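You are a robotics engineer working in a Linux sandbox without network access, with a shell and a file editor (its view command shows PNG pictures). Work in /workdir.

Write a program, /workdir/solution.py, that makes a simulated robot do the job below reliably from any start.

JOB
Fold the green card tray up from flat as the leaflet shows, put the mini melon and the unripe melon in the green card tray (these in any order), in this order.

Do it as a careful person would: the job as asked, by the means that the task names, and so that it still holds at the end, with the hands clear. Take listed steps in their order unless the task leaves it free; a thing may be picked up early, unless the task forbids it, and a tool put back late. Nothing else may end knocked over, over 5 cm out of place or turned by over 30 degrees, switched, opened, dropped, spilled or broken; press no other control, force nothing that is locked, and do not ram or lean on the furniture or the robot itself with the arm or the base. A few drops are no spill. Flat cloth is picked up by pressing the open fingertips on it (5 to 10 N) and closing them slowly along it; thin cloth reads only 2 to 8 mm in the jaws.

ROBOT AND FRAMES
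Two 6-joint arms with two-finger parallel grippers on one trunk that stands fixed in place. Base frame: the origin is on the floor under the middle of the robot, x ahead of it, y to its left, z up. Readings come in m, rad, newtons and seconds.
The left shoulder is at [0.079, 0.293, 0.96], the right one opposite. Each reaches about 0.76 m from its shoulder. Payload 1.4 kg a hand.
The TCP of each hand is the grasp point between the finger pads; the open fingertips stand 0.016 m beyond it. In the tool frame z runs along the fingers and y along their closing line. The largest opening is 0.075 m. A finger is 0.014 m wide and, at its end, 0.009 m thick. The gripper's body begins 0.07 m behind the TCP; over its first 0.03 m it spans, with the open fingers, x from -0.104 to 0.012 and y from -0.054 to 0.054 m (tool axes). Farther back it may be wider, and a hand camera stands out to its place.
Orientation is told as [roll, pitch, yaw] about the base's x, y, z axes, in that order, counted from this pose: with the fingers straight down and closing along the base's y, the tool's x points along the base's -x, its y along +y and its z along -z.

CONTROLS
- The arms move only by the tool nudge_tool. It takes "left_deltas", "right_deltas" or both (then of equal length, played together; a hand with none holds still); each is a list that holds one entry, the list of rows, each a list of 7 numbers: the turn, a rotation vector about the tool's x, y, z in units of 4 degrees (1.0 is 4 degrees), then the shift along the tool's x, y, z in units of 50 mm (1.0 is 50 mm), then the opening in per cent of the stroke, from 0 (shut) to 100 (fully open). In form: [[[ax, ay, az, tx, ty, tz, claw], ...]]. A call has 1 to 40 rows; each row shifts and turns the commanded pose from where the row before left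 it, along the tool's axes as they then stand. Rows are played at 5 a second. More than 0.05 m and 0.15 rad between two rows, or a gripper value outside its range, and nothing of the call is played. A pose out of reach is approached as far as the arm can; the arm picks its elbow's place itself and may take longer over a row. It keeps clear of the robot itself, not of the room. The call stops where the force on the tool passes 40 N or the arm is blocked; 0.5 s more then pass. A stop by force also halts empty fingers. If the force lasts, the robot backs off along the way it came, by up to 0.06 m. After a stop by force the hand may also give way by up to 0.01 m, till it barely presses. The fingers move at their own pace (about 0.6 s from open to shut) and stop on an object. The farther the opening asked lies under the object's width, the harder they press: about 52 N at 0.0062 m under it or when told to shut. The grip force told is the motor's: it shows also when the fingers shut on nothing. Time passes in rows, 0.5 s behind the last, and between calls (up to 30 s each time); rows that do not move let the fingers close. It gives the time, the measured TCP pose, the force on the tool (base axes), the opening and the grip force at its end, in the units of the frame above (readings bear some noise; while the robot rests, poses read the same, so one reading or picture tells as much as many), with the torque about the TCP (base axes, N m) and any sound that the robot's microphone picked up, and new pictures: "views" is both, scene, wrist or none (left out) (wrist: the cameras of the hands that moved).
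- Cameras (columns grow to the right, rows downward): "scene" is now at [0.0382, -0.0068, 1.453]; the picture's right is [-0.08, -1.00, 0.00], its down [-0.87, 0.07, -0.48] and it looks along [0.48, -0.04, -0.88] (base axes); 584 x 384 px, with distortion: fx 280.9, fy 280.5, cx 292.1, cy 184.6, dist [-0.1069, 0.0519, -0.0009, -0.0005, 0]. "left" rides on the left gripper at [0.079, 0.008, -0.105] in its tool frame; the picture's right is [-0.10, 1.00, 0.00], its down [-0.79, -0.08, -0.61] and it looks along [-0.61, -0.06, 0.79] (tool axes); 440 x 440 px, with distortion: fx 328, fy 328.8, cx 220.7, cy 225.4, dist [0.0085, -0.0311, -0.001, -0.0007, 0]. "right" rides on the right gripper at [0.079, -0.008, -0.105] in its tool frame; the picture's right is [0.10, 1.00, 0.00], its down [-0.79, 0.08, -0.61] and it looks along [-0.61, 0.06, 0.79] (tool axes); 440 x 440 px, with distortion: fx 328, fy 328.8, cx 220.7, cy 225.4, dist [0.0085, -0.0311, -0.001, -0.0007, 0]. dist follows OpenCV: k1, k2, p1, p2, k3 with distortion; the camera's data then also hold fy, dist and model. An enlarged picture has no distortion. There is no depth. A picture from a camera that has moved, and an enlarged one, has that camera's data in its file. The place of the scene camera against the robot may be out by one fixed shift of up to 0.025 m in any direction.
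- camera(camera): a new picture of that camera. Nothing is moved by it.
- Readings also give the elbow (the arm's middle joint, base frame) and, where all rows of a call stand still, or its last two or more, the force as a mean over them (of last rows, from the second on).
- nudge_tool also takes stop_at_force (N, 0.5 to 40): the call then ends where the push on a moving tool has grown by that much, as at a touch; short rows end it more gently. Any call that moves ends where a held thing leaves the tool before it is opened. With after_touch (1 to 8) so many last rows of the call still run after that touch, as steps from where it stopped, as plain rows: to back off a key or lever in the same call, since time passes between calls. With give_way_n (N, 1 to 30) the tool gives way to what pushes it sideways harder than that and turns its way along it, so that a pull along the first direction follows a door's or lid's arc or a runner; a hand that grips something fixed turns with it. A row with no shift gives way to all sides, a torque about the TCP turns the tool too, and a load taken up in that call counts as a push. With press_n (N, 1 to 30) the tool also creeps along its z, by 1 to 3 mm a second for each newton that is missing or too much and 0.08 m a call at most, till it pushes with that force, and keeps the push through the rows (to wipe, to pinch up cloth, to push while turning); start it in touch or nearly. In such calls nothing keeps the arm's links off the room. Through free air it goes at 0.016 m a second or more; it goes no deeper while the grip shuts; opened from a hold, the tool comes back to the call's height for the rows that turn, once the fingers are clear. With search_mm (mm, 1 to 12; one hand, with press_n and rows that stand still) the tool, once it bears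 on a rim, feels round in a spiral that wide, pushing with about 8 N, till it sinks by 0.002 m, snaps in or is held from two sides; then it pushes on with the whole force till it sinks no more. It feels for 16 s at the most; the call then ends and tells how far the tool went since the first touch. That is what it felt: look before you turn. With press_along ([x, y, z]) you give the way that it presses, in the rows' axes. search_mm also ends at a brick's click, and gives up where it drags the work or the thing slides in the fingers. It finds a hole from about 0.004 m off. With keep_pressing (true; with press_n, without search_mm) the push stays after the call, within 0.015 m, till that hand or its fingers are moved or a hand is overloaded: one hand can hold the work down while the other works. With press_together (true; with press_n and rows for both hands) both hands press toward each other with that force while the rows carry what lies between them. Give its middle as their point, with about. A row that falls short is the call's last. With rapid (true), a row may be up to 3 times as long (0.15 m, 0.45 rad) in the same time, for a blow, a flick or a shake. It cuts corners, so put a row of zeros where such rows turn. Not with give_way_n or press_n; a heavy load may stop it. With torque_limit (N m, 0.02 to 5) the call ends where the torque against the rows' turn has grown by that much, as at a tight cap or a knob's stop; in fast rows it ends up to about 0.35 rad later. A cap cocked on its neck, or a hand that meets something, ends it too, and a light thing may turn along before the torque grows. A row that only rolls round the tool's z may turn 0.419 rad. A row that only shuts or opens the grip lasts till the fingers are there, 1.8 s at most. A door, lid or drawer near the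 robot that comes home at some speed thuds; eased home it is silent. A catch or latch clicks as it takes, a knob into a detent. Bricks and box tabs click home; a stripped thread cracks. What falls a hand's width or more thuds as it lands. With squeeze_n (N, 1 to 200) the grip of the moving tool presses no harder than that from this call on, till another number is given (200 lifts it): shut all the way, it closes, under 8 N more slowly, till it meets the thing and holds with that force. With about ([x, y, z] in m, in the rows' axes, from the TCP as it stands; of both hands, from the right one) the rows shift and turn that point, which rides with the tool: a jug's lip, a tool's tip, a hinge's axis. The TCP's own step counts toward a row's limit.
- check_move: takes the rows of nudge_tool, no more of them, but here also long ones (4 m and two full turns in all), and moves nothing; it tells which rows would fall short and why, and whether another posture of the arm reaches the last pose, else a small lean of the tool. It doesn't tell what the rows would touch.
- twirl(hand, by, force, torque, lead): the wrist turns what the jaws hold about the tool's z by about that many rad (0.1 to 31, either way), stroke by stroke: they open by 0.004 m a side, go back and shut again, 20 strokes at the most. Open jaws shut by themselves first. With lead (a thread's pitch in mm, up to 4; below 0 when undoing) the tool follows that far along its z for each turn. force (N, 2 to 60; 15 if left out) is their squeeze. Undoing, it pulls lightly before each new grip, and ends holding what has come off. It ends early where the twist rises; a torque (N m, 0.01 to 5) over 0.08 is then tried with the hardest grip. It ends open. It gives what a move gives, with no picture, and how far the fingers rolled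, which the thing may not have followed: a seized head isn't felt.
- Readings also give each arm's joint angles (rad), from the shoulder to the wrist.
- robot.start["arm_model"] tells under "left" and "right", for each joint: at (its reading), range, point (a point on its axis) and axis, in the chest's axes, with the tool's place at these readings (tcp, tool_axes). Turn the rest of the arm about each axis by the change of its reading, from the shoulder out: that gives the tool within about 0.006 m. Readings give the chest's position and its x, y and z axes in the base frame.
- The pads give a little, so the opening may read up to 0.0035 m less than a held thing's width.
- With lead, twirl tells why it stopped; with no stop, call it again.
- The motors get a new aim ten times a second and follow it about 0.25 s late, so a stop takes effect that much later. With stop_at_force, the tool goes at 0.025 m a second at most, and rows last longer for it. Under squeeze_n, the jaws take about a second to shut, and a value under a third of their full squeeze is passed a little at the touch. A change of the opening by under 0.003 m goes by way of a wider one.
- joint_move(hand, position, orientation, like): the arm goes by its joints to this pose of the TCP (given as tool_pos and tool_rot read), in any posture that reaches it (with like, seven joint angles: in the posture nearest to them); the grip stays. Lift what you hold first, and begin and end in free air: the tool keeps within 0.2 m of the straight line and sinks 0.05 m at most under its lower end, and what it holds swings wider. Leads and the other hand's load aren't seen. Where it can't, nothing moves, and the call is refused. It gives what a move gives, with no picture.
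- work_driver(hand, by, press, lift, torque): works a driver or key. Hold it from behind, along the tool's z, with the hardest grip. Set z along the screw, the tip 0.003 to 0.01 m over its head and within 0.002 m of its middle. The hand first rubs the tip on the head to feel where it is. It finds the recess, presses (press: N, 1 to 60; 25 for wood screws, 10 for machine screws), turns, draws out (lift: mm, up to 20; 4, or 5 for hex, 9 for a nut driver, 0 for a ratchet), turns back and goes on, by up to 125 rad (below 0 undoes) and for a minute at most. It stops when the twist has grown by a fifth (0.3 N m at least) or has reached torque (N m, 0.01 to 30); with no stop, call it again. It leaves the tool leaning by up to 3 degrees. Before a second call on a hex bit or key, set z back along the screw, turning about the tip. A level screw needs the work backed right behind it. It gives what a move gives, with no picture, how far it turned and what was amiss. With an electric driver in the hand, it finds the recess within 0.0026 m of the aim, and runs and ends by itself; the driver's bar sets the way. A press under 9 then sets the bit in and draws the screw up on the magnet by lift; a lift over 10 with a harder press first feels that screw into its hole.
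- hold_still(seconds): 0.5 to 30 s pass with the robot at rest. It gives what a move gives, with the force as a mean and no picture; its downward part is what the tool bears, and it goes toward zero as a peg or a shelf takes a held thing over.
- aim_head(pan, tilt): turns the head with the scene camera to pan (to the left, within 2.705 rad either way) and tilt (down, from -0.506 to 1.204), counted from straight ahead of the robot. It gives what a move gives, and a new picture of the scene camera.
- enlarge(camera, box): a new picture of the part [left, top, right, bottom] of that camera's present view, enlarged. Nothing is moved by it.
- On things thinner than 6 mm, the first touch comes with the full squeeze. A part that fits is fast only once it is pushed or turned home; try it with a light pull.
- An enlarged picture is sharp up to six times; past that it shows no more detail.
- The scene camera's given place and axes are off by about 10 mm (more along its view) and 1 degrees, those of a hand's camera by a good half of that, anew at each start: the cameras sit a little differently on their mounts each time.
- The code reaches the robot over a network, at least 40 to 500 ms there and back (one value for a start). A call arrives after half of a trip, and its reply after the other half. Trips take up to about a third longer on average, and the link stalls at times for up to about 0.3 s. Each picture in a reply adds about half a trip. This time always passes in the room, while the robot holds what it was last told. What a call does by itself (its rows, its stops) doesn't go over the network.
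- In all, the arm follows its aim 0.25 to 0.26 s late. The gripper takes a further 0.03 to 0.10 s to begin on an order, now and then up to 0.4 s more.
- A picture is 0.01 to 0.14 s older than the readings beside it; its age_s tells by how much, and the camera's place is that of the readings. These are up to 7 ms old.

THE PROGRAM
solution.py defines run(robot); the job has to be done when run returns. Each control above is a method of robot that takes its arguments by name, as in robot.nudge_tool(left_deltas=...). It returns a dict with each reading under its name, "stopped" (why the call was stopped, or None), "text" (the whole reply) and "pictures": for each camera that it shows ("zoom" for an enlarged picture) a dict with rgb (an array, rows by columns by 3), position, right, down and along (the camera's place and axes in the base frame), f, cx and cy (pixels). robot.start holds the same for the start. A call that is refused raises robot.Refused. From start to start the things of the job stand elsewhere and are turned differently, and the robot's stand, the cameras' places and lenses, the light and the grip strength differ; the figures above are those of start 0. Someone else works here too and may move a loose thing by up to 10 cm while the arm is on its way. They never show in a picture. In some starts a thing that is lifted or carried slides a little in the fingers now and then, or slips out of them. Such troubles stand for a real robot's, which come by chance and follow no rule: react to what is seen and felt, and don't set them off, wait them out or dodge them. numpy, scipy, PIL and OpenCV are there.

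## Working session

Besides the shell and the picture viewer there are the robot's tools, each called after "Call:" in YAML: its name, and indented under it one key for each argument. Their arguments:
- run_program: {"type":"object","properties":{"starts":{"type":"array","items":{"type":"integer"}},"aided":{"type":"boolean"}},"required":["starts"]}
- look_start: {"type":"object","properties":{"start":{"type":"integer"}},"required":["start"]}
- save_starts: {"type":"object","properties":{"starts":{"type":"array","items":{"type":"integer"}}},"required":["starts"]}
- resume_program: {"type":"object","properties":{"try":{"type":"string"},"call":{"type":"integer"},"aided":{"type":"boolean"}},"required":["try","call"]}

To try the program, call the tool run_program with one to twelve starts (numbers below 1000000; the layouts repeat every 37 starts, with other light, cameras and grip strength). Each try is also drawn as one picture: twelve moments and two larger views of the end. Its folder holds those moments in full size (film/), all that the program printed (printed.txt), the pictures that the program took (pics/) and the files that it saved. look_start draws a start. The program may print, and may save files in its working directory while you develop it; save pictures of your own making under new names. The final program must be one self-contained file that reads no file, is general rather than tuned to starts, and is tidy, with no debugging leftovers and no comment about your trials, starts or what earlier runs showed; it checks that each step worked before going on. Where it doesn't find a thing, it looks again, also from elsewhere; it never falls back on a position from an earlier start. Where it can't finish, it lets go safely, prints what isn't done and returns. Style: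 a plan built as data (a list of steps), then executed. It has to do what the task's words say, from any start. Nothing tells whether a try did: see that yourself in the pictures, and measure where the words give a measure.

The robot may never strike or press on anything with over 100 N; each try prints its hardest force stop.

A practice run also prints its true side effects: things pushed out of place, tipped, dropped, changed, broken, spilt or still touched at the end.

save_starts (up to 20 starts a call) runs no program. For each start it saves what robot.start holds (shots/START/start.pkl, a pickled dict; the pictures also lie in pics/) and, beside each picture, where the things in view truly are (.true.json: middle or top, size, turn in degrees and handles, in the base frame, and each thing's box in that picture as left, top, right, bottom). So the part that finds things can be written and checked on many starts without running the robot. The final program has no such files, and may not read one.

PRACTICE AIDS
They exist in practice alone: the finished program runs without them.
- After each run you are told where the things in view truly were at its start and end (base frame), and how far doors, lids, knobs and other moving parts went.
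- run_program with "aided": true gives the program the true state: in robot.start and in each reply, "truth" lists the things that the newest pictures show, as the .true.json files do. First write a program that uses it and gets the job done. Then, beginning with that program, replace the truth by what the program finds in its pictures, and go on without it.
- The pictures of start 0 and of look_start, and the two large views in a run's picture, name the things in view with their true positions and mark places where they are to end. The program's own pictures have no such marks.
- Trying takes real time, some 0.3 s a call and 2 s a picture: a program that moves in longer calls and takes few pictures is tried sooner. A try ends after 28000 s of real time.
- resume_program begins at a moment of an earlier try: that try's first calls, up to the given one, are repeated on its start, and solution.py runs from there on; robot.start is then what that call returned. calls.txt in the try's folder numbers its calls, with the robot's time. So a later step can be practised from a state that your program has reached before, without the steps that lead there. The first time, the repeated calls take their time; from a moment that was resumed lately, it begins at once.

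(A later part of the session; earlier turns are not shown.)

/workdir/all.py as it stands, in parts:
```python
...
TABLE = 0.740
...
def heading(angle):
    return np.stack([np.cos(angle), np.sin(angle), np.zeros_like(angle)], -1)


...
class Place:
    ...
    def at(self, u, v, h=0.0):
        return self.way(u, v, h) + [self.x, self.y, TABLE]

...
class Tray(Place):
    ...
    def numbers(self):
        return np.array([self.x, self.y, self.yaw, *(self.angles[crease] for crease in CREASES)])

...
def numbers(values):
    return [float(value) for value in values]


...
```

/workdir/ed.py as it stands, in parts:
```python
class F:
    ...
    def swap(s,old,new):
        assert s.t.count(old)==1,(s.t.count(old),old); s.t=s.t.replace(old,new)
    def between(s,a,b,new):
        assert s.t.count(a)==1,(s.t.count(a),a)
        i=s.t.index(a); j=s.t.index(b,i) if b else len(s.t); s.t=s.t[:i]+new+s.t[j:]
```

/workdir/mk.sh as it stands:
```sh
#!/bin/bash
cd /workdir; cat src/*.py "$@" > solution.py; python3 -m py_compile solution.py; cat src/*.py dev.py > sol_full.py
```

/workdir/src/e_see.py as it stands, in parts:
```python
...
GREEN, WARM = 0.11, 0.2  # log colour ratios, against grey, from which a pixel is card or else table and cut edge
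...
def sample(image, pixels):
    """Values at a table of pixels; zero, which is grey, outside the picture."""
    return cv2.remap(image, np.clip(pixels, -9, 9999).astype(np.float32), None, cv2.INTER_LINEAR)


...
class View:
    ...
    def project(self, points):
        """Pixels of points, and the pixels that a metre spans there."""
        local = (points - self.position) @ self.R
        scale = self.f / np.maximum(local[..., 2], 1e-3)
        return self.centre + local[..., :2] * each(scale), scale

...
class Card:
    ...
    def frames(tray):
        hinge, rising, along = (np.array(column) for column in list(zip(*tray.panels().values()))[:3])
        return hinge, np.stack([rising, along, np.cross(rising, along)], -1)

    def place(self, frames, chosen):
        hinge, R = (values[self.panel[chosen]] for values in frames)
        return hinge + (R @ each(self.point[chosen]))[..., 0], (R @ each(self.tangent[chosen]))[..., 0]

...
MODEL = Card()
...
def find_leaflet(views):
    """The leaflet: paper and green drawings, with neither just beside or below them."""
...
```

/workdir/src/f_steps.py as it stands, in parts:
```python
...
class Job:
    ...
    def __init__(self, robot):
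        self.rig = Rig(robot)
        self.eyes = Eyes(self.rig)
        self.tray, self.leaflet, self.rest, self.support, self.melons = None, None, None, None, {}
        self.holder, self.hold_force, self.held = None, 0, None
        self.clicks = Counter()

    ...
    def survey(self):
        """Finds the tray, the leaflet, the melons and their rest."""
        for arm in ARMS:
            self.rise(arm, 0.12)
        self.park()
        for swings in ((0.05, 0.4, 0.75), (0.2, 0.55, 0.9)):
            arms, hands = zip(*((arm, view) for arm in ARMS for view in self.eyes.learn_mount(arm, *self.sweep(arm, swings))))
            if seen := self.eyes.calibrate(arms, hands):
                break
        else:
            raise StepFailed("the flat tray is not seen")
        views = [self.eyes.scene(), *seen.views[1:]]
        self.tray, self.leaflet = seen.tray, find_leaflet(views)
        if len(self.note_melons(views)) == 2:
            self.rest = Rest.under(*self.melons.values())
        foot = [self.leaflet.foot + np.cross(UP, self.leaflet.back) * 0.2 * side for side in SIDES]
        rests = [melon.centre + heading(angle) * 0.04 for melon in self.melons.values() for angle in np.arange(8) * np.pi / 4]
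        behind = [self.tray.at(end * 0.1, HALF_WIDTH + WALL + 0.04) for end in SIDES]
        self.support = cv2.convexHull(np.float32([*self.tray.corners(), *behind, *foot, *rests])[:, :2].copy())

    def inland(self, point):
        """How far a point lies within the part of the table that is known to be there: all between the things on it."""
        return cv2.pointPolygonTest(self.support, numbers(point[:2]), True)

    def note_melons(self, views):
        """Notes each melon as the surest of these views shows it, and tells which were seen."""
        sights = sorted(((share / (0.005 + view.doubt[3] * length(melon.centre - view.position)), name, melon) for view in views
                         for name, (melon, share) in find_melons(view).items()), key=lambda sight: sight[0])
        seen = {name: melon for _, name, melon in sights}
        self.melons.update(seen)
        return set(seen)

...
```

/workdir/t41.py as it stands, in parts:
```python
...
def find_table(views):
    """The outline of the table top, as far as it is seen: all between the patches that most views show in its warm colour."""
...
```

```bash
cd /workdir && cat src/e_see.py
```

```text
# ------------------------------------------------------------------ seeing

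GREEN, WARM = 0.11, 0.2  # log colour ratios, against grey, from which a pixel is card or else table and cut edge
AREA_OF_A_POINT = 8e-5  # so much green area counts like one point of border
MELONS = ("mini melon", "unripe melon")
MELON_HEIGHT = TABLE + 0.031
CUT_EDGES = {"wall": (1,), "ear": (0, 1, 2, 3), "outer": (0, 2), "strip": (0, 2), "inner": (0, 1, 2)}
CREASE_RANGES = {"wall": (0, 97, 4), "ear": (-36, 105, 4), "outer": (0, 71, 5), "inner": (-5, 126, 5)}  # at rest, but for a closed end


def colour_ratios(rgb):
    """Per pixel, in logarithms: green over red, red over blue, and brightness."""
    red, green, blue = np.moveaxis(np.log(cv2.GaussianBlur(rgb.astype(np.float32), (0, 0), 0.8) + 6), -1, 0)
    return np.dstack([green - red, red - blue, green])


def colour_cast(picture):
    """The ratios of grey in a camera: the robot, which is in every picture, is the least warm of what is not green."""
    ratios = colour_ratios(picture["rgb"]).reshape(-1, 3)
    ratios = ratios[ratios[:, 0] < 0]
    return np.median(ratios[ratios[:, 1] < np.percentile(ratios[:, 1], 25)], 0) * np.float32([1, 1, 0])


def sample(image, pixels):
    """Values at a table of pixels; zero, which is grey, outside the picture."""
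    return cv2.remap(image, np.clip(pixels, -9, 9999).astype(np.float32), None, cv2.INTER_LINEAR)


@dataclass
class View:
    """A picture without distortion and its camera, which may be off, by as much as the doubt, in a shift and a turn about the pivot.

    The error is what has been put right so far. The tints are greenness and warmth, with pale floor and paper counted as table.
    """
    ratios: np.ndarray
    f: float
    centre: np.ndarray
    position: np.ndarray
    R: np.ndarray
    pivot: np.ndarray
    doubt: np.ndarray
    error: np.ndarray = field(default_factory=lambda: np.zeros(6))
    joints: np.ndarray = None
    tints: np.ndarray = None
    robot: np.ndarray = None

    @classmethod
    def of(cls, picture, cast, doubt):
        rgb, f, centre = picture["rgb"], picture["f"], np.array([picture["cx"], picture["cy"]])
        lens = np.array([[f, 0, centre[0]], [0, picture.get("fy", f), centre[1]], [0, 0, 1]])
        plain = np.array([[f, 0, centre[0]], [0, f, centre[1]], [0, 0, 1]])
        ratios = cv2.undistort(colour_ratios(rgb) - cast, lens, np.array(picture.get("dist", np.zeros(5)), float), None, plain)
        position, R = np.array(picture["position"]), np.column_stack([picture[way] for way in ("right", "down", "along")])
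        return cls(ratios, f, centre, position, Rotation.from_matrix(R).as_matrix(), position, doubt)

    def moved(self, error):
        spin, pivot = turn(error[3:]), self.pivot + error[:3]
        return replace(self, position=pivot + spin @ (self.position - self.pivot), R=spin @ self.R, pivot=pivot, error=self.error + error)

    def with_robot(self, balls):
        """The view with the mask of the robot, which these balls fill, and its tints."""
        mask, ahead = np.zeros(self.ratios.shape[:2], np.uint8), (balls[:, :3] - self.position) @ self.R[:, 2] > balls[:, 3] + 0.02
        for pixel, scale, radius in zip(*self.project(balls[ahead, :3]), balls[ahead, 3]):
            cv2.circle(mask, pixel.astype(int).tolist(), int(radius * scale) + 2, 1, -1)
        greenness, warmth, brightness = np.moveaxis(self.ratios, -1, 0)
        card = np.append(brightness[(greenness > 2 * GREEN) & (warmth < WARM)], np.median(brightness))
        pale = (greenness < GREEN) & (brightness > np.percentile(card, 75) + 0.25) & (mask == 0)
        return replace(self, robot=mask > 0, tints=np.dstack([greenness, np.where(pale, np.maximum(warmth, 2 * WARM), warmth)]))

    def project(self, points):
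        """Pixels of points, and the pixels that a metre spans there."""
        local = (points - self.position) @ self.R
        scale = self.f / np.maximum(local[..., 2], 1e-3)
        return self.centre + local[..., :2] * each(scale), scale

    def rays(self, pixels):
        return np.concatenate([(pixels - self.centre) / self.f, np.ones_like(pixels[..., :1])], -1) @ self.R.T

    def outline(self, tray, names):
        """The part of the picture that these panels fill."""
        mask, panels = np.zeros(self.ratios.shape[:2], np.uint8), tray.panels()
        for hinge, rising, along, outline in map(panels.get, names):
            cv2.fillConvexPoly(mask, np.int32(self.project(hinge + outline @ [rising, along])[0].clip(-4000, 4000)), 1)
        return mask

    def card_map(self):
        """1 where the picture shows green card, -1 where it shows what lies behind it, 0 where something hides both."""
        greenness, warmth = np.moveaxis(self.tints, -1, 0)
        return np.float32((greenness > 2 * GREEN) & (warmth < WARM)) - ((greenness < 0) & (warmth > WARM))


class Card:
    """The panels as prisms, each in its own axes, and points along the rims of their faces."""
    names = list(Tray(0, 0, 0).panels())

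    def __init__(self):
        planes, cut, rims = [], [], []
        for index, (name, (*_, outline)) in enumerate(Tray(0, 0, 0).panels().items()):
            sides = list(zip(outline, np.roll(outline, -1, 0)))
            normals = [unit(np.array([b[1] - a[1], a[0] - b[0], 0])) for a, b in sides]
            planes.append([[*n, n[:2] @ a] for n, (a, _) in zip(normals, sides)] + [[0, 0, s, CARD / 2] for s in (1, -1, 1)][:7 - len(sides)])
            cut.append([k in CUT_EDGES.get(name[0], ()) for k in range(7)])
            for (a, b), s in product(sides, SIDES):
                count = int(np.ceil(length(b - a) / 0.006))
                rims += [[index, *a + (b - a) * (k + 0.5) / count, s * CARD / 2, *unit(b - a), 0] for k in range(count)]
        self.planes, self.cut, rims = np.array(planes), np.array(cut), np.array(rims)
        self.panel, self.point, self.tangent = rims[:, 0].astype(int), rims[:, 1:4], rims[:, 4:]

    @staticmethod
    def frames(tray):
        hinge, rising, along = (np.array(column) for column in list(zip(*tray.panels().values()))[:3])
        return hinge, np.stack([rising, along, np.cross(rising, along)], -1)

    def place(self, frames, chosen):
        hinge, R = (values[self.panel[chosen]] for values in frames)
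        return hinge + (R @ each(self.point[chosen]))[..., 0], (R @ each(self.tangent[chosen]))[..., 0]

    def cast(self, frames, origin, rays):
        """For each ray the panel that it meets first (else -1), and whether it meets green there."""
        hinge, R = frames
        normals = self.planes[..., :3] @ np.swapaxes(R, 1, 2)
        slope = (rays @ normals.reshape(-1, 3).T).reshape(len(rays), -1, 7) + 1e-12
        reach = (self.planes[..., 3] + dot(normals, (hinge - origin)[:, None])) / slope
        entering = np.where(slope < 0, reach, 0)
        enter, leave = entering.max(-1), np.where(slope > 0, reach, np.inf).min(-1)
        first, ray = np.where(enter < leave, enter, np.inf).argmin(1), np.arange(len(rays))
        met = (enter < leave)[ray, first]
        return np.where(met, first, -1), met & ~self.cut[first, entering[ray, first].argmax(-1)]

    def borders(self, tray, view, panels=None):
        """The rim points at which the view should show green give way to table or cut edge: (index, pixel, normal, scale)."""
        frames = self.frames(tray)
        chosen = np.flatnonzero(np.isin(self.panel, [self.names.index(name) for name in panels or self.names]))
        points, tangents = self.place(frames, chosen)
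        pixels, scale = view.project(points)
        along = view.project(points + tangents * 0.001)[0] - pixels
        normals = unit(along[:, ::-1] * [1, -1] + 1e-9)
        shown = (pixels > 3).all(1) & (pixels < np.array(view.ratios.shape[1::-1]) - 3).all(1) & (length(along) > 0.0003 * scale)
        chosen, pixels, normals, scale = (values[shown] for values in (chosen, pixels, normals, scale))
        if not len(chosen):
            return chosen, pixels, normals, scale
        probe, own = normals * each(np.maximum(0.0014 * scale, 2.0)), self.panel[chosen]
        (behind, green_behind), (ahead, green_ahead) = (self.cast(frames, view.position, view.rays(pixels + s * probe)) for s in SIDES)
        facing = dot(frames[1][own, :, 2], view.position - frames[0][own]) * self.point[chosen, 2] > 0
        border = (green_behind != green_ahead) & ((behind == own) | (ahead == own)) & (facing | (np.where(green_behind, behind, ahead) != own))
        return tuple(values[border] for values in (chosen, pixels, normals * each(np.where(green_behind, 1, -1)), scale))


MODEL = Card()


def border_offsets(view, pixels, normals, scale, reach):
    """How far out from each point the picture's nearest such border lies (else infinite), and whether the spot is hidden."""
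    if not len(pixels):
        return np.zeros(0), np.zeros(0, bool)
    count = int(reach * np.median(scale)) + 5
    offsets = np.arange(-count, count + 1)
    greenness, warmth = np.moveaxis(sample(view.tints, pixels[:, None] + each(offsets) * normals[:, None]), -1, 0)
    card, brown = (greenness > 1.5 * GREEN) & (warmth < 1.5 * WARM), (greenness < GREEN) & (warmth > WARM)
    before, after = greenness[:, 3:-4] - GREEN, greenness[:, 4:-3] - GREEN
    found = (before > 0) & (after <= 0) & (card[:, :-7] | card[:, 2:-5]) & (brown[:, 7:] | brown[:, 5:-2])
    where = np.where(found, offsets[3:-4] + before / np.maximum(before - after, 1e-6), np.inf) / each(scale)
    hidden = ~(card | brown)[:, [count - 4, count + 4]].all(1)
    return where[np.arange(len(where)), np.abs(where).argmin(1)], hidden


def agreement(tray, views, panels=None, tolerance=0.002):
    """The length of border, in points, that the views bear out, and that they should."""
    borne, due = 0.0, 0.0
    for view in views:
        offsets, hidden = border_offsets(view, *MODEL.borders(tray, view, panels)[1:], 3 * tolerance)
        fits = np.exp(-0.5 * (offsets / tolerance) ** 2)
        borne, due = borne + fits.sum(), due + np.maximum(fits, ~hidden).sum()
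    return borne, due


def refine(tray, doubt, views, errors, reaches):
    """Fits the tray's place and creases and the cameras' errors to the borders; doubt tells how far each may be off."""
    prior = np.concatenate([tray.numbers(), np.zeros(6 * len(views))])
    doubt = np.concatenate([doubt, *(view.doubt for view in views)])
    x, size = np.concatenate([tray.numbers(), *errors]), len(tray.numbers())

    def state(x):
        return Tray.of(x[:size]), [view.moved(error) for view, error in zip(views, x[size:].reshape(-1, 6))]

    def misfits(x, matches):
        tray, views = state(x)
        frames = MODEL.frames(tray)
        return np.concatenate([dot(view.project(MODEL.place(frames, chosen)[0])[0] - target, normals)
                               for view, (chosen, target, normals) in zip(views, matches)])

    for reach in reaches:
        now, matches = state(x), []
        for view in now[1]:
            chosen, pixels, normals, scale = MODEL.borders(now[0], view)
            offsets, _ = border_offsets(view, pixels, normals, scale, reach)
            chosen, pixels, normals, scale, offsets = (v[np.isfinite(offsets)] for v in (chosen, pixels, normals, scale, offsets))
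            matches.append((chosen, pixels + normals * each(offsets * scale), normals / each(scale)))
        misfit = misfits(x, matches)
        slopes = np.column_stack([(misfits(x + 1e-5 * way, matches) - misfit) / 1e-5 for way in np.eye(len(x))])
        step = np.zeros(len(x))
        for _ in range(4):
            weight = 1 / (1 + ((misfit + slopes @ step) / (reach / 4)) ** 2) ** 2 / max(reach / 2, 0.0015) ** 2
            knowledge = slopes.T @ (slopes * each(weight)) + np.diag(doubt ** -2.0)
            step = np.linalg.solve(knowledge, (prior - x) / doubt ** 2 - slopes.T @ (weight * misfit))
        x = x + step
    return Tray.of(x[:size]), x[size:].reshape(-1, 6)


FINGER_POINT = np.array([0.006, 0.001, 0.015])  # the point of a finger as its camera sees it, from the middle of its pad's plane


def mount_error(views, pose):
    """How far a hand's camera sits from its given place, in tool axes, told by its open fingertips: these are
    dark and grey in all of its views. The pose is that of the last view."""
    greenness, warmth, brightness = np.moveaxis(np.max([view.ratios for view in views], 0), -1, 0)
    tips = pose.p + np.array([(FINGER_POINT + [0, pose.opening / 2, 0]) * [1, s, 1] for s in SIDES]) @ pose.R.T
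    view, seen = views[-1], []
    for column, row in view.project(tips)[0].round().astype(int):
        window = np.s_[row - 45:row + 80, column - 45:column + 45]
        dark = (greenness[window] < 2 * GREEN) & (warmth[window] < 1.5 * WARM) & (brightness[window] < np.percentile(brightness[window][-15:], 25) + 0.5)
        _, labels = cv2.connectedComponents(cv2.morphologyEx(np.uint8(dark), cv2.MORPH_OPEN, np.ones((3, 3))))
        finger = labels == np.bincount(labels[-1], labels[-1] > 0).argmax()
        top = finger.any(1).argmax()
        if not (0 < top < 90 and 7 < finger[top + 12].sum() < 24):
            return np.zeros(3)
        seen.append([column - 45 + np.nonzero(finger[top:top + 3])[1].mean(), row - 45 + top - 0.5])
    rays = unit(view.rays(np.array(seen)))
    across = np.eye(3) - rays[:, :, None] * rays[:, None, :]
    position = np.linalg.solve(across.sum(0), (across @ each(tips)).sum(0))[:, 0]
    return (position - view.position) @ pose.R


def best_placing(points, weights, maps, guess, spread):
    """Where on the table (x, y, yaw) a set of weighted points gathers most from the (view, map) pairs, and how much."""
    best, step = np.array(guess, float), np.array([0.02, 0.02, 0.12])
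    for counts in (np.ceil(spread / step), (3, 3, 3), (3, 3, 3)):
        xs, ys, yaws = (middle + size * np.arange(-count, count + 1) for middle, size, count in zip(best, step, counts))
        shifts = np.array([(x, y, TABLE) for x, y in product(xs, ys)])
        scores = np.array([sum(sample(image, view.project(shifts[:, None] + points @ turn(UP * yaw).T)[0]) @ weights
                               for view, image in maps) for yaw in yaws])
        yaw, shift = np.unravel_index(scores.argmax(), scores.shape)
        best, step = np.array([*shifts[shift, :2], yaws[yaw]]), step / 3
    return best, scores.max()


def locate_tray(tray, views, spread):
    """The tray's rough place, from its green against the table all round it."""
    frames = Card.frames(Tray(0, 0, 0, tray.angles))
    grid = np.array([(u, v, TABLE) for u in np.arange(-0.3, 0.31, 0.02) for v in np.arange(-0.18, 0.19, 0.02)])
    covered = MODEL.cast(frames, UP * 100, grid - UP * 100)[0] >= 0
    far = length(grid[:, None] - grid[covered]).min(1)
    points, weights = grid[far < 0.045] - UP * TABLE, np.where(covered, 1.0, -0.6)[far < 0.045]
    place, _ = best_placing(points, weights, [(view, view.card_map()) for view in views], (tray.x, tray.y, tray.yaw), spread)
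    return Tray(*place, tray.angles)


def first_error(tray, view, spread):
    """The level shift and turn of a view's camera that bring the tray roughly to where the picture shows it."""
    shown = locate_tray(tray, [view], spread)
    spin = UP * (tray.yaw - shown.yaw)
    return np.array([*tray.at(0, 0) + turn(spin) @ (view.pivot - shown.at(0, 0)) - view.pivot, *spin])


def scan_creases(tray, creases, views):
    """The angles of a crease, or of a flap's two, that the views bear out best by borders and by green area;
    where they tell nothing, the angles stay."""
    kind, end = creases[0][:2]
    panels = {"wall": [creases[0], ("ear", -1, end), ("ear", 1, end)], "ear": creases}.get(kind, [("outer", end), ("strip", end), ("inner", end)])
    others, hidden = [name for name in MODEL.names if name not in panels], [("ear", end, side) for side in SIDES if kind == "outer"]
    gains = [view.card_map() * (1 - view.outline(tray, others)) / np.float32(AREA_OF_A_POINT * view.project(tray.at(0, 0, WALL))[1] ** 2) for view in views]
    now = np.array([tray.angles[crease] for crease in creases])

    def merit(angles):
        folded = tray.folded(dict(zip(creases, angles)))
        borne, due = agreement(folded, views, panels + hidden, 0.003)
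        area = sum(np.vdot(gain, view.outline(folded, panels)) for gain, view in zip(gains, views))
        return borne - 0.4 * due + area - 3 * np.abs(angles - now).mean()

    options = np.radians([*product(*(np.arange(*CREASE_RANGES[crease[0]]) for crease in creases)), *[(90, 180)] * (kind == "outer")])
    return tray.folded(dict(zip(creases, max([now, *options], key=merit))))


@dataclass
class Sighting:
    """The tray, the views as they were fitted to it, and for each the length of border that it bears out and that it should."""
    tray: Tray
    views: list
    borne: np.ndarray
    due: np.ndarray

    @property
    def share(self):
        return self.borne.sum() / max(self.due.sum(), 40)

    @property
    def merit(self):
        return (self.borne - 0.4 * self.due).sum()

    @property
    def sure(self):
        return self.share > 0.7 and (self.borne > 0.55 * self.due - 8).all()


def fit_tray(tray, creases, views, errors):
    """Fits the tray to the views, beginning with these errors of theirs; the creases named may be anywhere in their range."""
    def doubt(free):
        return np.array([0.015, 0.015, 0.08] + [0.2 if crease in free else 0.03 for crease in CREASES])

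    def moved(errors):
        return [view.moved(error) for view, error in zip(views, errors)]

    groups = [[crease, ("inner", crease[1])] if crease[0] == "outer" else [crease] for crease in creases if crease[0] != "inner"]
    reaches = (0.018, 0.014, 0.01, 0.007, 0.005)
    fitted, found = refine(tray, doubt(()), views, errors, reaches)
    for _ in range(3):
        before = fitted.numbers()
        for group in groups:
            fitted = scan_creases(fitted, group, moved(found))
        if np.abs(fitted.numbers() - before).max() < 0.1:
            break
        fitted, found = refine(replace(tray, angles=fitted.angles), doubt(creases), views, errors, reaches)
    fitted, found = refine(fitted, doubt(creases), views, found, (0.006, 0.004, 0.003))
    return Sighting(fitted, moved(found), *np.transpose([agreement(fitted, [view]) for view in moved(found)]))


def find_leaflet(views):
    """The leaflet: paper and green drawings, with neither just beside or below them."""
    grid = np.array(list(product(np.arange(-0.255, 0.26, 0.03), np.arange(-0.045, 0.33, 0.03))))
    inside = (np.abs(grid[:, 0]) < 0.21) & (grid[:, 1] > 0)
    points = np.column_stack([np.where(grid[:, 1] > 0, 0.588, 1) * grid[:, 1], grid[:, 0], 0.809 * np.maximum(grid[:, 1], 0)])
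    maps = []
    for view in views:
        greenness, warmth, brightness = np.moveaxis(view.ratios, -1, 0)
        table = (greenness < 0) & (warmth > 1.5 * WARM)
        paper = (warmth < WARM / 2) & (brightness > np.median(brightness[table]) - 0.1)
        drawn = cv2.dilate(np.uint8((greenness > GREEN) & (cv2.blur(np.float32(paper), (31, 31)) > 0.15)), np.ones((5, 5))) > 0
        maps.append((view, np.float32(np.where(drawn, 1.5, 0.5 * paper * ~view.robot - table))))
    (x, y, yaw), _ = best_placing(points, np.where(inside, 1.0, -1.0), maps, (0.55, 0.1, 0), (0.35, 0.55, 1.6))
    return Leaflet(np.array([x, y, TABLE]), heading(yaw))


def fruit_map(view):
    greenness, warmth, _ = np.moveaxis(view.ratios, -1, 0)
    return cv2.morphologyEx(np.float32(greenness + warmth > 0.75), cv2.MORPH_OPEN, np.ones((3, 3)))


def unripe_map(view, fruit):
    """The part of the fruit that is the unripe melon: all that its green patches span, for its stripes and ends are yellow."""
    size = 2 * int(0.15 * np.sqrt(fruit.sum())) + 1
    green = (cv2.blur((view.ratios[..., 0] + 0.08) * fruit, (size, size)) > 0) & (fruit > 0)
    count, blobs = cv2.connectedComponents(np.uint8(fruit))
    spanned = np.zeros(fruit.shape, np.uint8)
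    for blob in (blobs == label for label in range(1, count)):
        if green[blob].mean() > 0.08:
            hull = cv2.fillConvexPoly(np.zeros_like(spanned), cv2.convexHull(cv2.findNonZero(np.uint8(green & blob))), 1)
            spanned |= blob if hull[blob].mean() > 0.8 else hull
    return spanned > 0


def find_melons(view):
    """The melons that a view shows, by name, each with the share of its outline that is seen."""
    fruit = fruit_map(view)
    green = unripe_map(view, fruit)
    blind = np.pad(view.robot[6:-6, 6:-6], 6, constant_values=True)
    found = {}
    for name, kind, glow in zip(MELONS, (~green, green), (0.0, -1.2)):
        outlines, _ = cv2.findContours(np.uint8(kind & (fruit > 0)), cv2.RETR_EXTERNAL, cv2.CHAIN_APPROX_NONE)
        hidden = blind | (cv2.dilate(fruit * ~kind, np.ones((5, 5))) > 0)
        rims = [outline[~hidden[outline[:, 0, 1], outline[:, 0, 0]], 0] for outline in sorted(outlines, key=cv2.contourArea)[-3:]]
        sights = [fit_melon(view, rim, glow) for rim in rims if len(rim) > 16]
        if sights := [(melon, share) for melon, share in sights if share > 0.45 and (np.abs(melon.centre - [0.55, 0, MELON_HEIGHT]) < [0.5, 0.7, 0.045]).all()]:
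            found[name] = max(sights, key=lambda sight: sight[1] * view.project(sight[0].centre)[1])
    return found


def fit_melon(view, rim, glow):
    """The lying melon whose outline runs through the rim's pixels; by its colour it looks about glow pixels larger than it is."""
    middle, radius = cv2.minEnclosingCircle(np.float32(rim))
    distance = 0.034 * view.f / radius
    rays = unit(view.rays(rim[::len(rim) // 100 + 1].astype(float)))
    height_doubt = 0.002 + np.hypot(view.doubt[2], view.doubt[3] * distance)

    def misfits(x):
        balls = Melon(x[:3], x[3]).balls(9)
        return (length(np.cross(balls[:, :3] - view.position, rays[:, None])) - balls[:, 3]).min(1) * view.f / distance - x[4]

    def costs(x):
        noise = 0.5 + 0.001 * view.f / distance
        robust = np.arctan(misfits(x) / noise) * np.sqrt(40 / len(rays))
        return [*robust, (x[2] - MELON_HEIGHT) / height_doubt, (x[4] - glow) / np.hypot(0.6, 0.025 * radius)]

    centre = view.position + unit(view.rays(np.array(middle))) * distance
    best = min((least_squares(costs, [*centre, yaw, glow], x_scale=[0.01, 0.01, 0.01, 0.5, 1], max_nfev=30) for yaw in (0, 1, 2)),
               key=lambda fit: fit.cost)
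    scale = view.project(best.x[:3])[1]
    return Melon(best.x[:3], best.x[3]), (np.abs(misfits(best.x)) < 1 + 0.002 * scale).mean() * min(len(rim) / (6 * MELON_WIDE * scale), 1)


class Play:
    """How far a hand truly is from its readings (shift and turn), learnt as if its joints and its base were each a little off."""
    scatter = np.repeat([0.003, 0.014], 3)

    def __init__(self, arm):
        self.arm, self.knowledge, self.evidence = arm, np.diag(np.repeat([0.01, 0.04, 0.007], 3) ** -2.0), np.zeros(9)

    def slopes(self, q):
        pose, points, directions = chain(self.arm, q)
        return np.hstack([np.hstack([np.cross(directions, pose.p - points), directions]).T, np.eye(6, 3)])

    def error(self, q):
        return self.slopes(q) @ np.linalg.solve(self.knowledge, self.evidence)

    def doubt(self, q):
        return np.hypot(self.scatter, np.sqrt(np.diag(self.slopes(q) @ np.linalg.solve(self.knowledge, self.slopes(q).T))))

    def learn(self, q, error):
        weighted = self.slopes(q).T / self.scatter ** 2
        self.knowledge, self.evidence = self.knowledge + weighted @ self.slopes(q), self.evidence + weighted @ error


class Eyes:
    """The cameras, and what has been learnt of their errors."""

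    def __init__(self, rig):
        self.rig, pictures = rig, rig.robot.start["pictures"]
        self.casts = {camera: colour_cast(picture) for camera, picture in pictures.items()}
        self.mounts, self.plays = dict.fromkeys(ARMS, np.zeros(3)), {arm: Play(arm) for arm in ARMS}
        self.scene_error, self.scene_doubt = np.zeros(6), np.full(6, 0.02)
        self.whole_scene = View.of(pictures["scene"], self.casts["scene"], self.scene_doubt)

    def scene(self, around=None):
        """The scene camera's view, enlarged round some points if they are given."""
        if around is None:
            picture = self.rig.call("camera", camera="scene")["pictures"]["scene"]
        else:
            pixels, scale = self.whole_scene.moved(self.scene_error).project(around)
            margin, size = 0.04 * scale.max(), np.array(self.whole_scene.ratios.shape[1::-1])
            box = [*np.clip(pixels.min(0) - margin, 0, size - 60), *np.clip(pixels.max(0) + margin, 60, size)]
            picture = self.rig.call("enlarge", camera="scene", box=[int(side) for side in box])["pictures"]["zoom"]
        return View.of(picture, self.casts["scene"], self.scene_doubt).moved(self.scene_error).with_robot(self.rig.all_balls())

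    def hand(self, arm):
        """A hand's view, whose errors count about the TCP."""
        picture, play = self.rig.call("camera", camera=arm)["pictures"][arm], self.plays[arm]
        pose, q = self.rig.pose(arm), self.rig.joints(arm)
        view = View.of(picture, self.casts[arm], play.doubt(q))
        view = replace(view, position=view.position + pose.R @ self.mounts[arm], pivot=pose.p, joints=q)
        return view.with_robot(self.rig.all_balls()).moved(play.error(q))

    def hand_error(self, arm):
        """How far a hand truly is from where it reads."""
        return self.plays[arm].error(self.rig.joints(arm))[:3]

    def learn_mount(self, arm, views, poses):
        """Learns how a hand's camera sits from its first views, taken with open jaws at these poses; gives them, set right."""
        self.mounts[arm] = mount_error(views, poses[-1])
        return [replace(view, position=view.position + pose.R @ self.mounts[arm]) for view, pose in zip(views, poses)]

    def learn_play(self, arms, seen):
        for arm, view, borne, due in zip(arms, seen.views[1:], seen.borne[1:], seen.due[1:]):
            if borne > 0.75 * max(due, 70):
                self.plays[arm].learn(view.joints, view.error)

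    def calibrate(self, arms, hands):
        """Finds the flat tray, if it can, and learns from these hands' views of it how far the scene camera is off."""
        tray = locate_tray(PLACE_FOR_ENDS, [self.scene(), *hands], (0.3, 0.4, np.pi / 2))
        views = [self.scene(tray.corners()), *hands]
        seen = fit_tray(tray, (), views, [first_error(tray, view, (0.06, 0.06, 0.12)) for view in views])
        if seen.share < 0.5:
            return None
        self.scene_error, self.scene_doubt = seen.views[0].error, np.repeat([0.001, 0.002], 3)
        self.learn_play(arms, seen)
        return seen

    def sight(self, tray, arms, creases, search):
        """Looks at the tray with the scene camera and these hands; if it isn't there, or if told so, all round that place.
        A second look doubts every crease that may have changed."""
        hands, sightings = [self.hand(arm) for arm in arms], []
        for wide in (search, True):
            guess = locate_tray(tray, [self.scene(), *hands], (0.14, 0.14, 0.7)) if wide else tray
            errors = [first_error(guess, view, (0.02, 0.02, 0.1)) if sightings else np.zeros(6) for view in hands]
            doubted = list(dict.fromkeys([*creases, *(tray.loose_creases() if sightings else ())]))
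            sightings.append(fit_tray(guess, doubted, [self.scene(guess.corners()), *hands], [np.zeros(6), *errors]))
            if sightings[-1].sure:
                break
        seen = max(sightings, key=lambda seen: seen.merit)
        self.learn_play(arms, seen)
        return seen
```

```bash
cd /workdir && cat e9.py; python3 - <<'E'
from ed import F
with F('src/e_see.py') as f:
    f.swap('''def fruit_map(view):''','''def find_table(views, tray):
    """The outline of the table top as far as it is known: all between the patches that most views show in its warm colour,
    and what lies under the flat tray behind the straight front edge."""
    grid, votes = np.stack(np.meshgrid(np.arange(0.05, 0.9, 0.005), np.arange(-0.5, 0.6, 0.005), [TABLE]), -1)[:, :, 0], 0
    for view in views:
        pixels = view.project(grid)[0]
        warmth, shown = sample(view.ratios[..., 1], pixels), sample(np.float32(~view.robot), pixels) > 0.99
        usual = np.median(np.append(warmth[shown & (warmth > 1.5 * WARM)], 2 * WARM))
        votes = votes + shown * np.sign(0.3 * usual - np.abs(warmth - usual))
    seen = np.vstack([grid[cv2.morphologyEx(np.uint8(votes > 1), cv2.MORPH_OPEN, np.ones((5, 5))) > 0], tray.at(0, 0)])
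    inward = max(heading(np.radians(np.arange(-60, 61, 2))), key=lambda way: ((seen @ way < (seen @ way).min() + 0.012) & (seen[:, 0] > 0.27)).sum())
    card = MODEL.place(MODEL.frames(tray), slice(None))[0]
    return cv2.convexHull(np.float32([*seen, *card[card @ inward > (seen @ inward).min()]])[:, :2].copy())


def fruit_map(view):''')
with F('src/f_steps.py') as f:
    f.between('''        foot = [self.leaflet.foot''','''    def note_melons''','''
    def inland(self, point):
        """How far a point lies within the part of the table that is known to be there."""
        return cv2.pointPolygonTest(self.table, numbers(point[:2]), True)

''')
    f.swap("self.tray, self.leaflet = seen.tray, find_leaflet(views)","self.tray, self.leaflet, self.table = seen.tray, find_leaflet(views), find_table(views, seen.tray)")
    f.swap("self.rest, self.support, self.melons","self.rest, self.table, self.melons")
    f.swap('"""Finds the tray, the leaflet, the melons and their rest."""','"""Finds the tray, the table, the leaflet, the melons and their rest."""')
E
./mk.sh dev.py; cat vlib.py | head -30; ls surveys
```

```text
_plan = make_plan
def make_plan(job):
    return [(t, [replace(s, tries=min(s.tries, 3)) for s in steps]) for t, steps in _plan(job)[-1:]]
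import sys, glob, json, pickle, time, types
src=''.join(open(f).read() for f in sorted(glob.glob('/workdir/src/*.py')))+open('/workdir/dev.py').read()
G={'__name__':'mock'}; sys.modules['mock']=types.ModuleType('mock'); exec(compile(src,'all.py','exec'),G); open('/workdir/all.py','w').write(src)
globals().update({k:v for k,v in G.items() if not k.startswith('__') and k!='print'})
def load(path):
    j=json.load(open(path[:-4]+'.json')); j['rgb']=cv2.imread(path)[...,::-1].copy(); return j
def things(n): return {t['name'].replace('green card tray ',''):t for c in('scene','left','right') for t in json.load(open(f'/workdir/shots/{n}/pics/000_{c}.true.json'))['things']}
def start(n): return pickle.load(open(f'/workdir/shots/{n}/start.pkl','rb'))
def picture_of(view):
    g=view.ratios[...,2]; r=g-view.ratios[...,0]; b=r-view.ratios[...,1]
    return np.clip(np.exp(np.dstack([b,g,r]))-6,0,255).astype('u1')
def overlay(view,tray,scale=1,text=''):
    im=cv2.resize(picture_of(view),None,fx=scale,fy=scale)
    ch,px,nr,sc=MODEL.borders(tray,view); off,hid=border_offsets(view,px,nr,sc,.006)
    for p,o,h in zip(px,off,hid):
        c=(0,255,255) if abs(o)<.0015 else (255,128,0) if h else (0,0,255)
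        cv2.circle(im,tuple((((p+.5)*scale-.5)*8).astype(int)),10,c,-1,cv2.LINE_AA,3)
    cv2.putText(im,text,(4,16),0,.5,(255,255,255),1); return im
def montage(ims,cols,out='/workdir/v/a.png'):
    H=max(i.shape[0] for i in ims); W=max(i.shape[1] for i in ims); ims=[np.pad(i,((0,H-i.shape[0]),(0,W-i.shape[1]),(0,0))) for i in ims]
    ims+=[ims[0]*0]*(-len(ims)%cols); cv2.imwrite(out,np.vstack([np.hstack(ims[i:i+cols]) for i in range(0,len(ims),cols)]))
def pose_of(r,arm): return Pose(np.array(r[arm+'_tool_pos']),Rotation.from_euler('xyz',r[arm+'_tool_rot']).as_matrix()@TOOL_DOWN,r[arm+'_gripper_width'])
def log_of(run):
    L=[]
    for p in sorted(glob.glob(f'/workdir/runs/{run}/log*.pkl')):
        f=open(p,'rb')
        while True:
            try: L.append(pickle.load(f))
            except Exception: break
    return L
050_start0.pkl
050_start1.pkl
050_start2.pkl
050_start4.pkl
051_start21.pkl
051_start37.pkl
051_start38.pkl
051_start41.pkl
051_start42.pkl
051_start43.pkl
051_start45.pkl
051_start48.pkl
051_start50.pkl
051_start51.pkl
051_start56.pkl
051_start73.pkl
053_start0.pkl
053_start11.pkl
053_start14.pkl
053_start17.pkl
053_start18.pkl
053_start29.pkl
053_start33.pkl
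053_start34.pkl
054_start39.pkl
054_start46.pkl
054_start47.pkl
054_start59.pkl
054_start64.pkl
054_start69.pkl
054_start72.pkl
054_start74.pkl
054_start75.pkl
054_start79.pkl
054_start80.pkl
054_start88.pkl
```

```bash
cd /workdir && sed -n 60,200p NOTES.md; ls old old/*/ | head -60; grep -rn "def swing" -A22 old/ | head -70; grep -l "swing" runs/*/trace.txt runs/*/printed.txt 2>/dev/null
```

```text
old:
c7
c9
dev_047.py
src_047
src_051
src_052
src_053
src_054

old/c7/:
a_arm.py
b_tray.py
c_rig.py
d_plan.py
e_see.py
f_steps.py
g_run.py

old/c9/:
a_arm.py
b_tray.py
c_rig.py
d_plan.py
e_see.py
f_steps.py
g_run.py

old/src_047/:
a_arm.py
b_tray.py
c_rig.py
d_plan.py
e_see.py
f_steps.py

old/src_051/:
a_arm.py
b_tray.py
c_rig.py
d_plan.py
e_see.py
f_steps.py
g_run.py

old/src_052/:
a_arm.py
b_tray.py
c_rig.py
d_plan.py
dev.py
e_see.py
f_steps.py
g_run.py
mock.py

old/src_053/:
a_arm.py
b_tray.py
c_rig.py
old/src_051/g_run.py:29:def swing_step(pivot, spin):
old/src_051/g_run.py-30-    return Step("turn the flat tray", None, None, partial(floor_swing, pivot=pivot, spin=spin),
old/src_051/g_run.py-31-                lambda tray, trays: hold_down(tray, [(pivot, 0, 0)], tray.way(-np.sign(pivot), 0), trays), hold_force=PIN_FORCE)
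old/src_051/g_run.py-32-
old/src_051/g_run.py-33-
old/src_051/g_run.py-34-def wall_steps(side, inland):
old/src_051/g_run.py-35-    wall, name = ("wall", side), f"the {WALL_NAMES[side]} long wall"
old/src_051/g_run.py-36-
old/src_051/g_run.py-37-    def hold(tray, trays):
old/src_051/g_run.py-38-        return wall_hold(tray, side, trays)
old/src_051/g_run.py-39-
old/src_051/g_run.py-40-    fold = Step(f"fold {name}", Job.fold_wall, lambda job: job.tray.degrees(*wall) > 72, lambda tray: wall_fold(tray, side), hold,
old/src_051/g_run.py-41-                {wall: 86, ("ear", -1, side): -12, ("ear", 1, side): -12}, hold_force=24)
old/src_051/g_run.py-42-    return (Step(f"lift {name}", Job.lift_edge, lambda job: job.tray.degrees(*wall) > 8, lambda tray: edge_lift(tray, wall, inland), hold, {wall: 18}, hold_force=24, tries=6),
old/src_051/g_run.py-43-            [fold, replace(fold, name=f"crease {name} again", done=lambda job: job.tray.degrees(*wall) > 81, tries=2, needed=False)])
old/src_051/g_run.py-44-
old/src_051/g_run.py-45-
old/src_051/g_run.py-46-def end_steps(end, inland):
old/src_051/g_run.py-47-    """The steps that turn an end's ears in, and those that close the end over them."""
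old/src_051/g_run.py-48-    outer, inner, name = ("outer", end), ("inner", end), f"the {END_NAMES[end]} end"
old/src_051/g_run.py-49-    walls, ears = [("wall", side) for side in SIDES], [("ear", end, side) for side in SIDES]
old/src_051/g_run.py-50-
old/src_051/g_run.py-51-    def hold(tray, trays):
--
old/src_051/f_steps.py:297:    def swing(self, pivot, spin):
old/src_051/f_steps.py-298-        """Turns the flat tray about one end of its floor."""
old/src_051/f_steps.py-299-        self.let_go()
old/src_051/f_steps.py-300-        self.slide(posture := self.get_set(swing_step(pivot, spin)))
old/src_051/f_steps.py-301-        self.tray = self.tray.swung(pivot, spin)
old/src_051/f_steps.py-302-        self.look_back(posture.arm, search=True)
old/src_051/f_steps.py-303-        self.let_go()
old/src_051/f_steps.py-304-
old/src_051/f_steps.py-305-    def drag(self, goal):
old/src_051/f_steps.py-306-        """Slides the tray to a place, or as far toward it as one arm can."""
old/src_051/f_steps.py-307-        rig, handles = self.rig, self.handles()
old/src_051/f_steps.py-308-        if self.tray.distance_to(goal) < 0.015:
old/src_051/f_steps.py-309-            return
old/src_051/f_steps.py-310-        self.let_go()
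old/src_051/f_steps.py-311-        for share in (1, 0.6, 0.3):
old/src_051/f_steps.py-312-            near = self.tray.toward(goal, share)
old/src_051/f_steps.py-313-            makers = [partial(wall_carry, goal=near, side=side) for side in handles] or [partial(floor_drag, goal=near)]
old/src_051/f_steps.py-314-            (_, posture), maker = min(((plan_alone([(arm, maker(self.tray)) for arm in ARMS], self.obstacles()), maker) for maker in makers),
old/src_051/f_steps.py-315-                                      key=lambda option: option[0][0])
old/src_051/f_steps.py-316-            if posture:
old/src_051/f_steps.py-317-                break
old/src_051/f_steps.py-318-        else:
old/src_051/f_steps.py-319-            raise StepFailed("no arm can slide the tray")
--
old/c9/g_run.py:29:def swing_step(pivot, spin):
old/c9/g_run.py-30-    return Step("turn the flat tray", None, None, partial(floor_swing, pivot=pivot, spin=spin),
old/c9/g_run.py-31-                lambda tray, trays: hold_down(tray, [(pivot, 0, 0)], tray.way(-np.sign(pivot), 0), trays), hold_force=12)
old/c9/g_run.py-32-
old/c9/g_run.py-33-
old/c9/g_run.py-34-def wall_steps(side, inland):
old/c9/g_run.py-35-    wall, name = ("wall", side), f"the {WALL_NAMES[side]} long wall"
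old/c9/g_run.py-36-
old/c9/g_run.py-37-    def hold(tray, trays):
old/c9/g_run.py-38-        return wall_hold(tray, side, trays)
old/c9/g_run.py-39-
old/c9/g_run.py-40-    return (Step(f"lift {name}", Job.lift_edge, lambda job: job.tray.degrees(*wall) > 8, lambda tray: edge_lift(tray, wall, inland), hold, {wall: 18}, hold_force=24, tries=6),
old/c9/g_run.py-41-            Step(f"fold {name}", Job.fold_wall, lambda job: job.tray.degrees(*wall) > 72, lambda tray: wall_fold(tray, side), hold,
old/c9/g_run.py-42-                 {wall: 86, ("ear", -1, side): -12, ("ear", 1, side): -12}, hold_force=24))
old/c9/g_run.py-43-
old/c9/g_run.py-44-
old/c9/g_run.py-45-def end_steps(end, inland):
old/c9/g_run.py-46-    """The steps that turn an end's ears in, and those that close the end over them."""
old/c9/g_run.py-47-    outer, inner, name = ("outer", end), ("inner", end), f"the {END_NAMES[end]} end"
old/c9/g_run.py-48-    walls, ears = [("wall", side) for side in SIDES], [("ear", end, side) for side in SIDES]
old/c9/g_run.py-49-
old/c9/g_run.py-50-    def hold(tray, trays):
```

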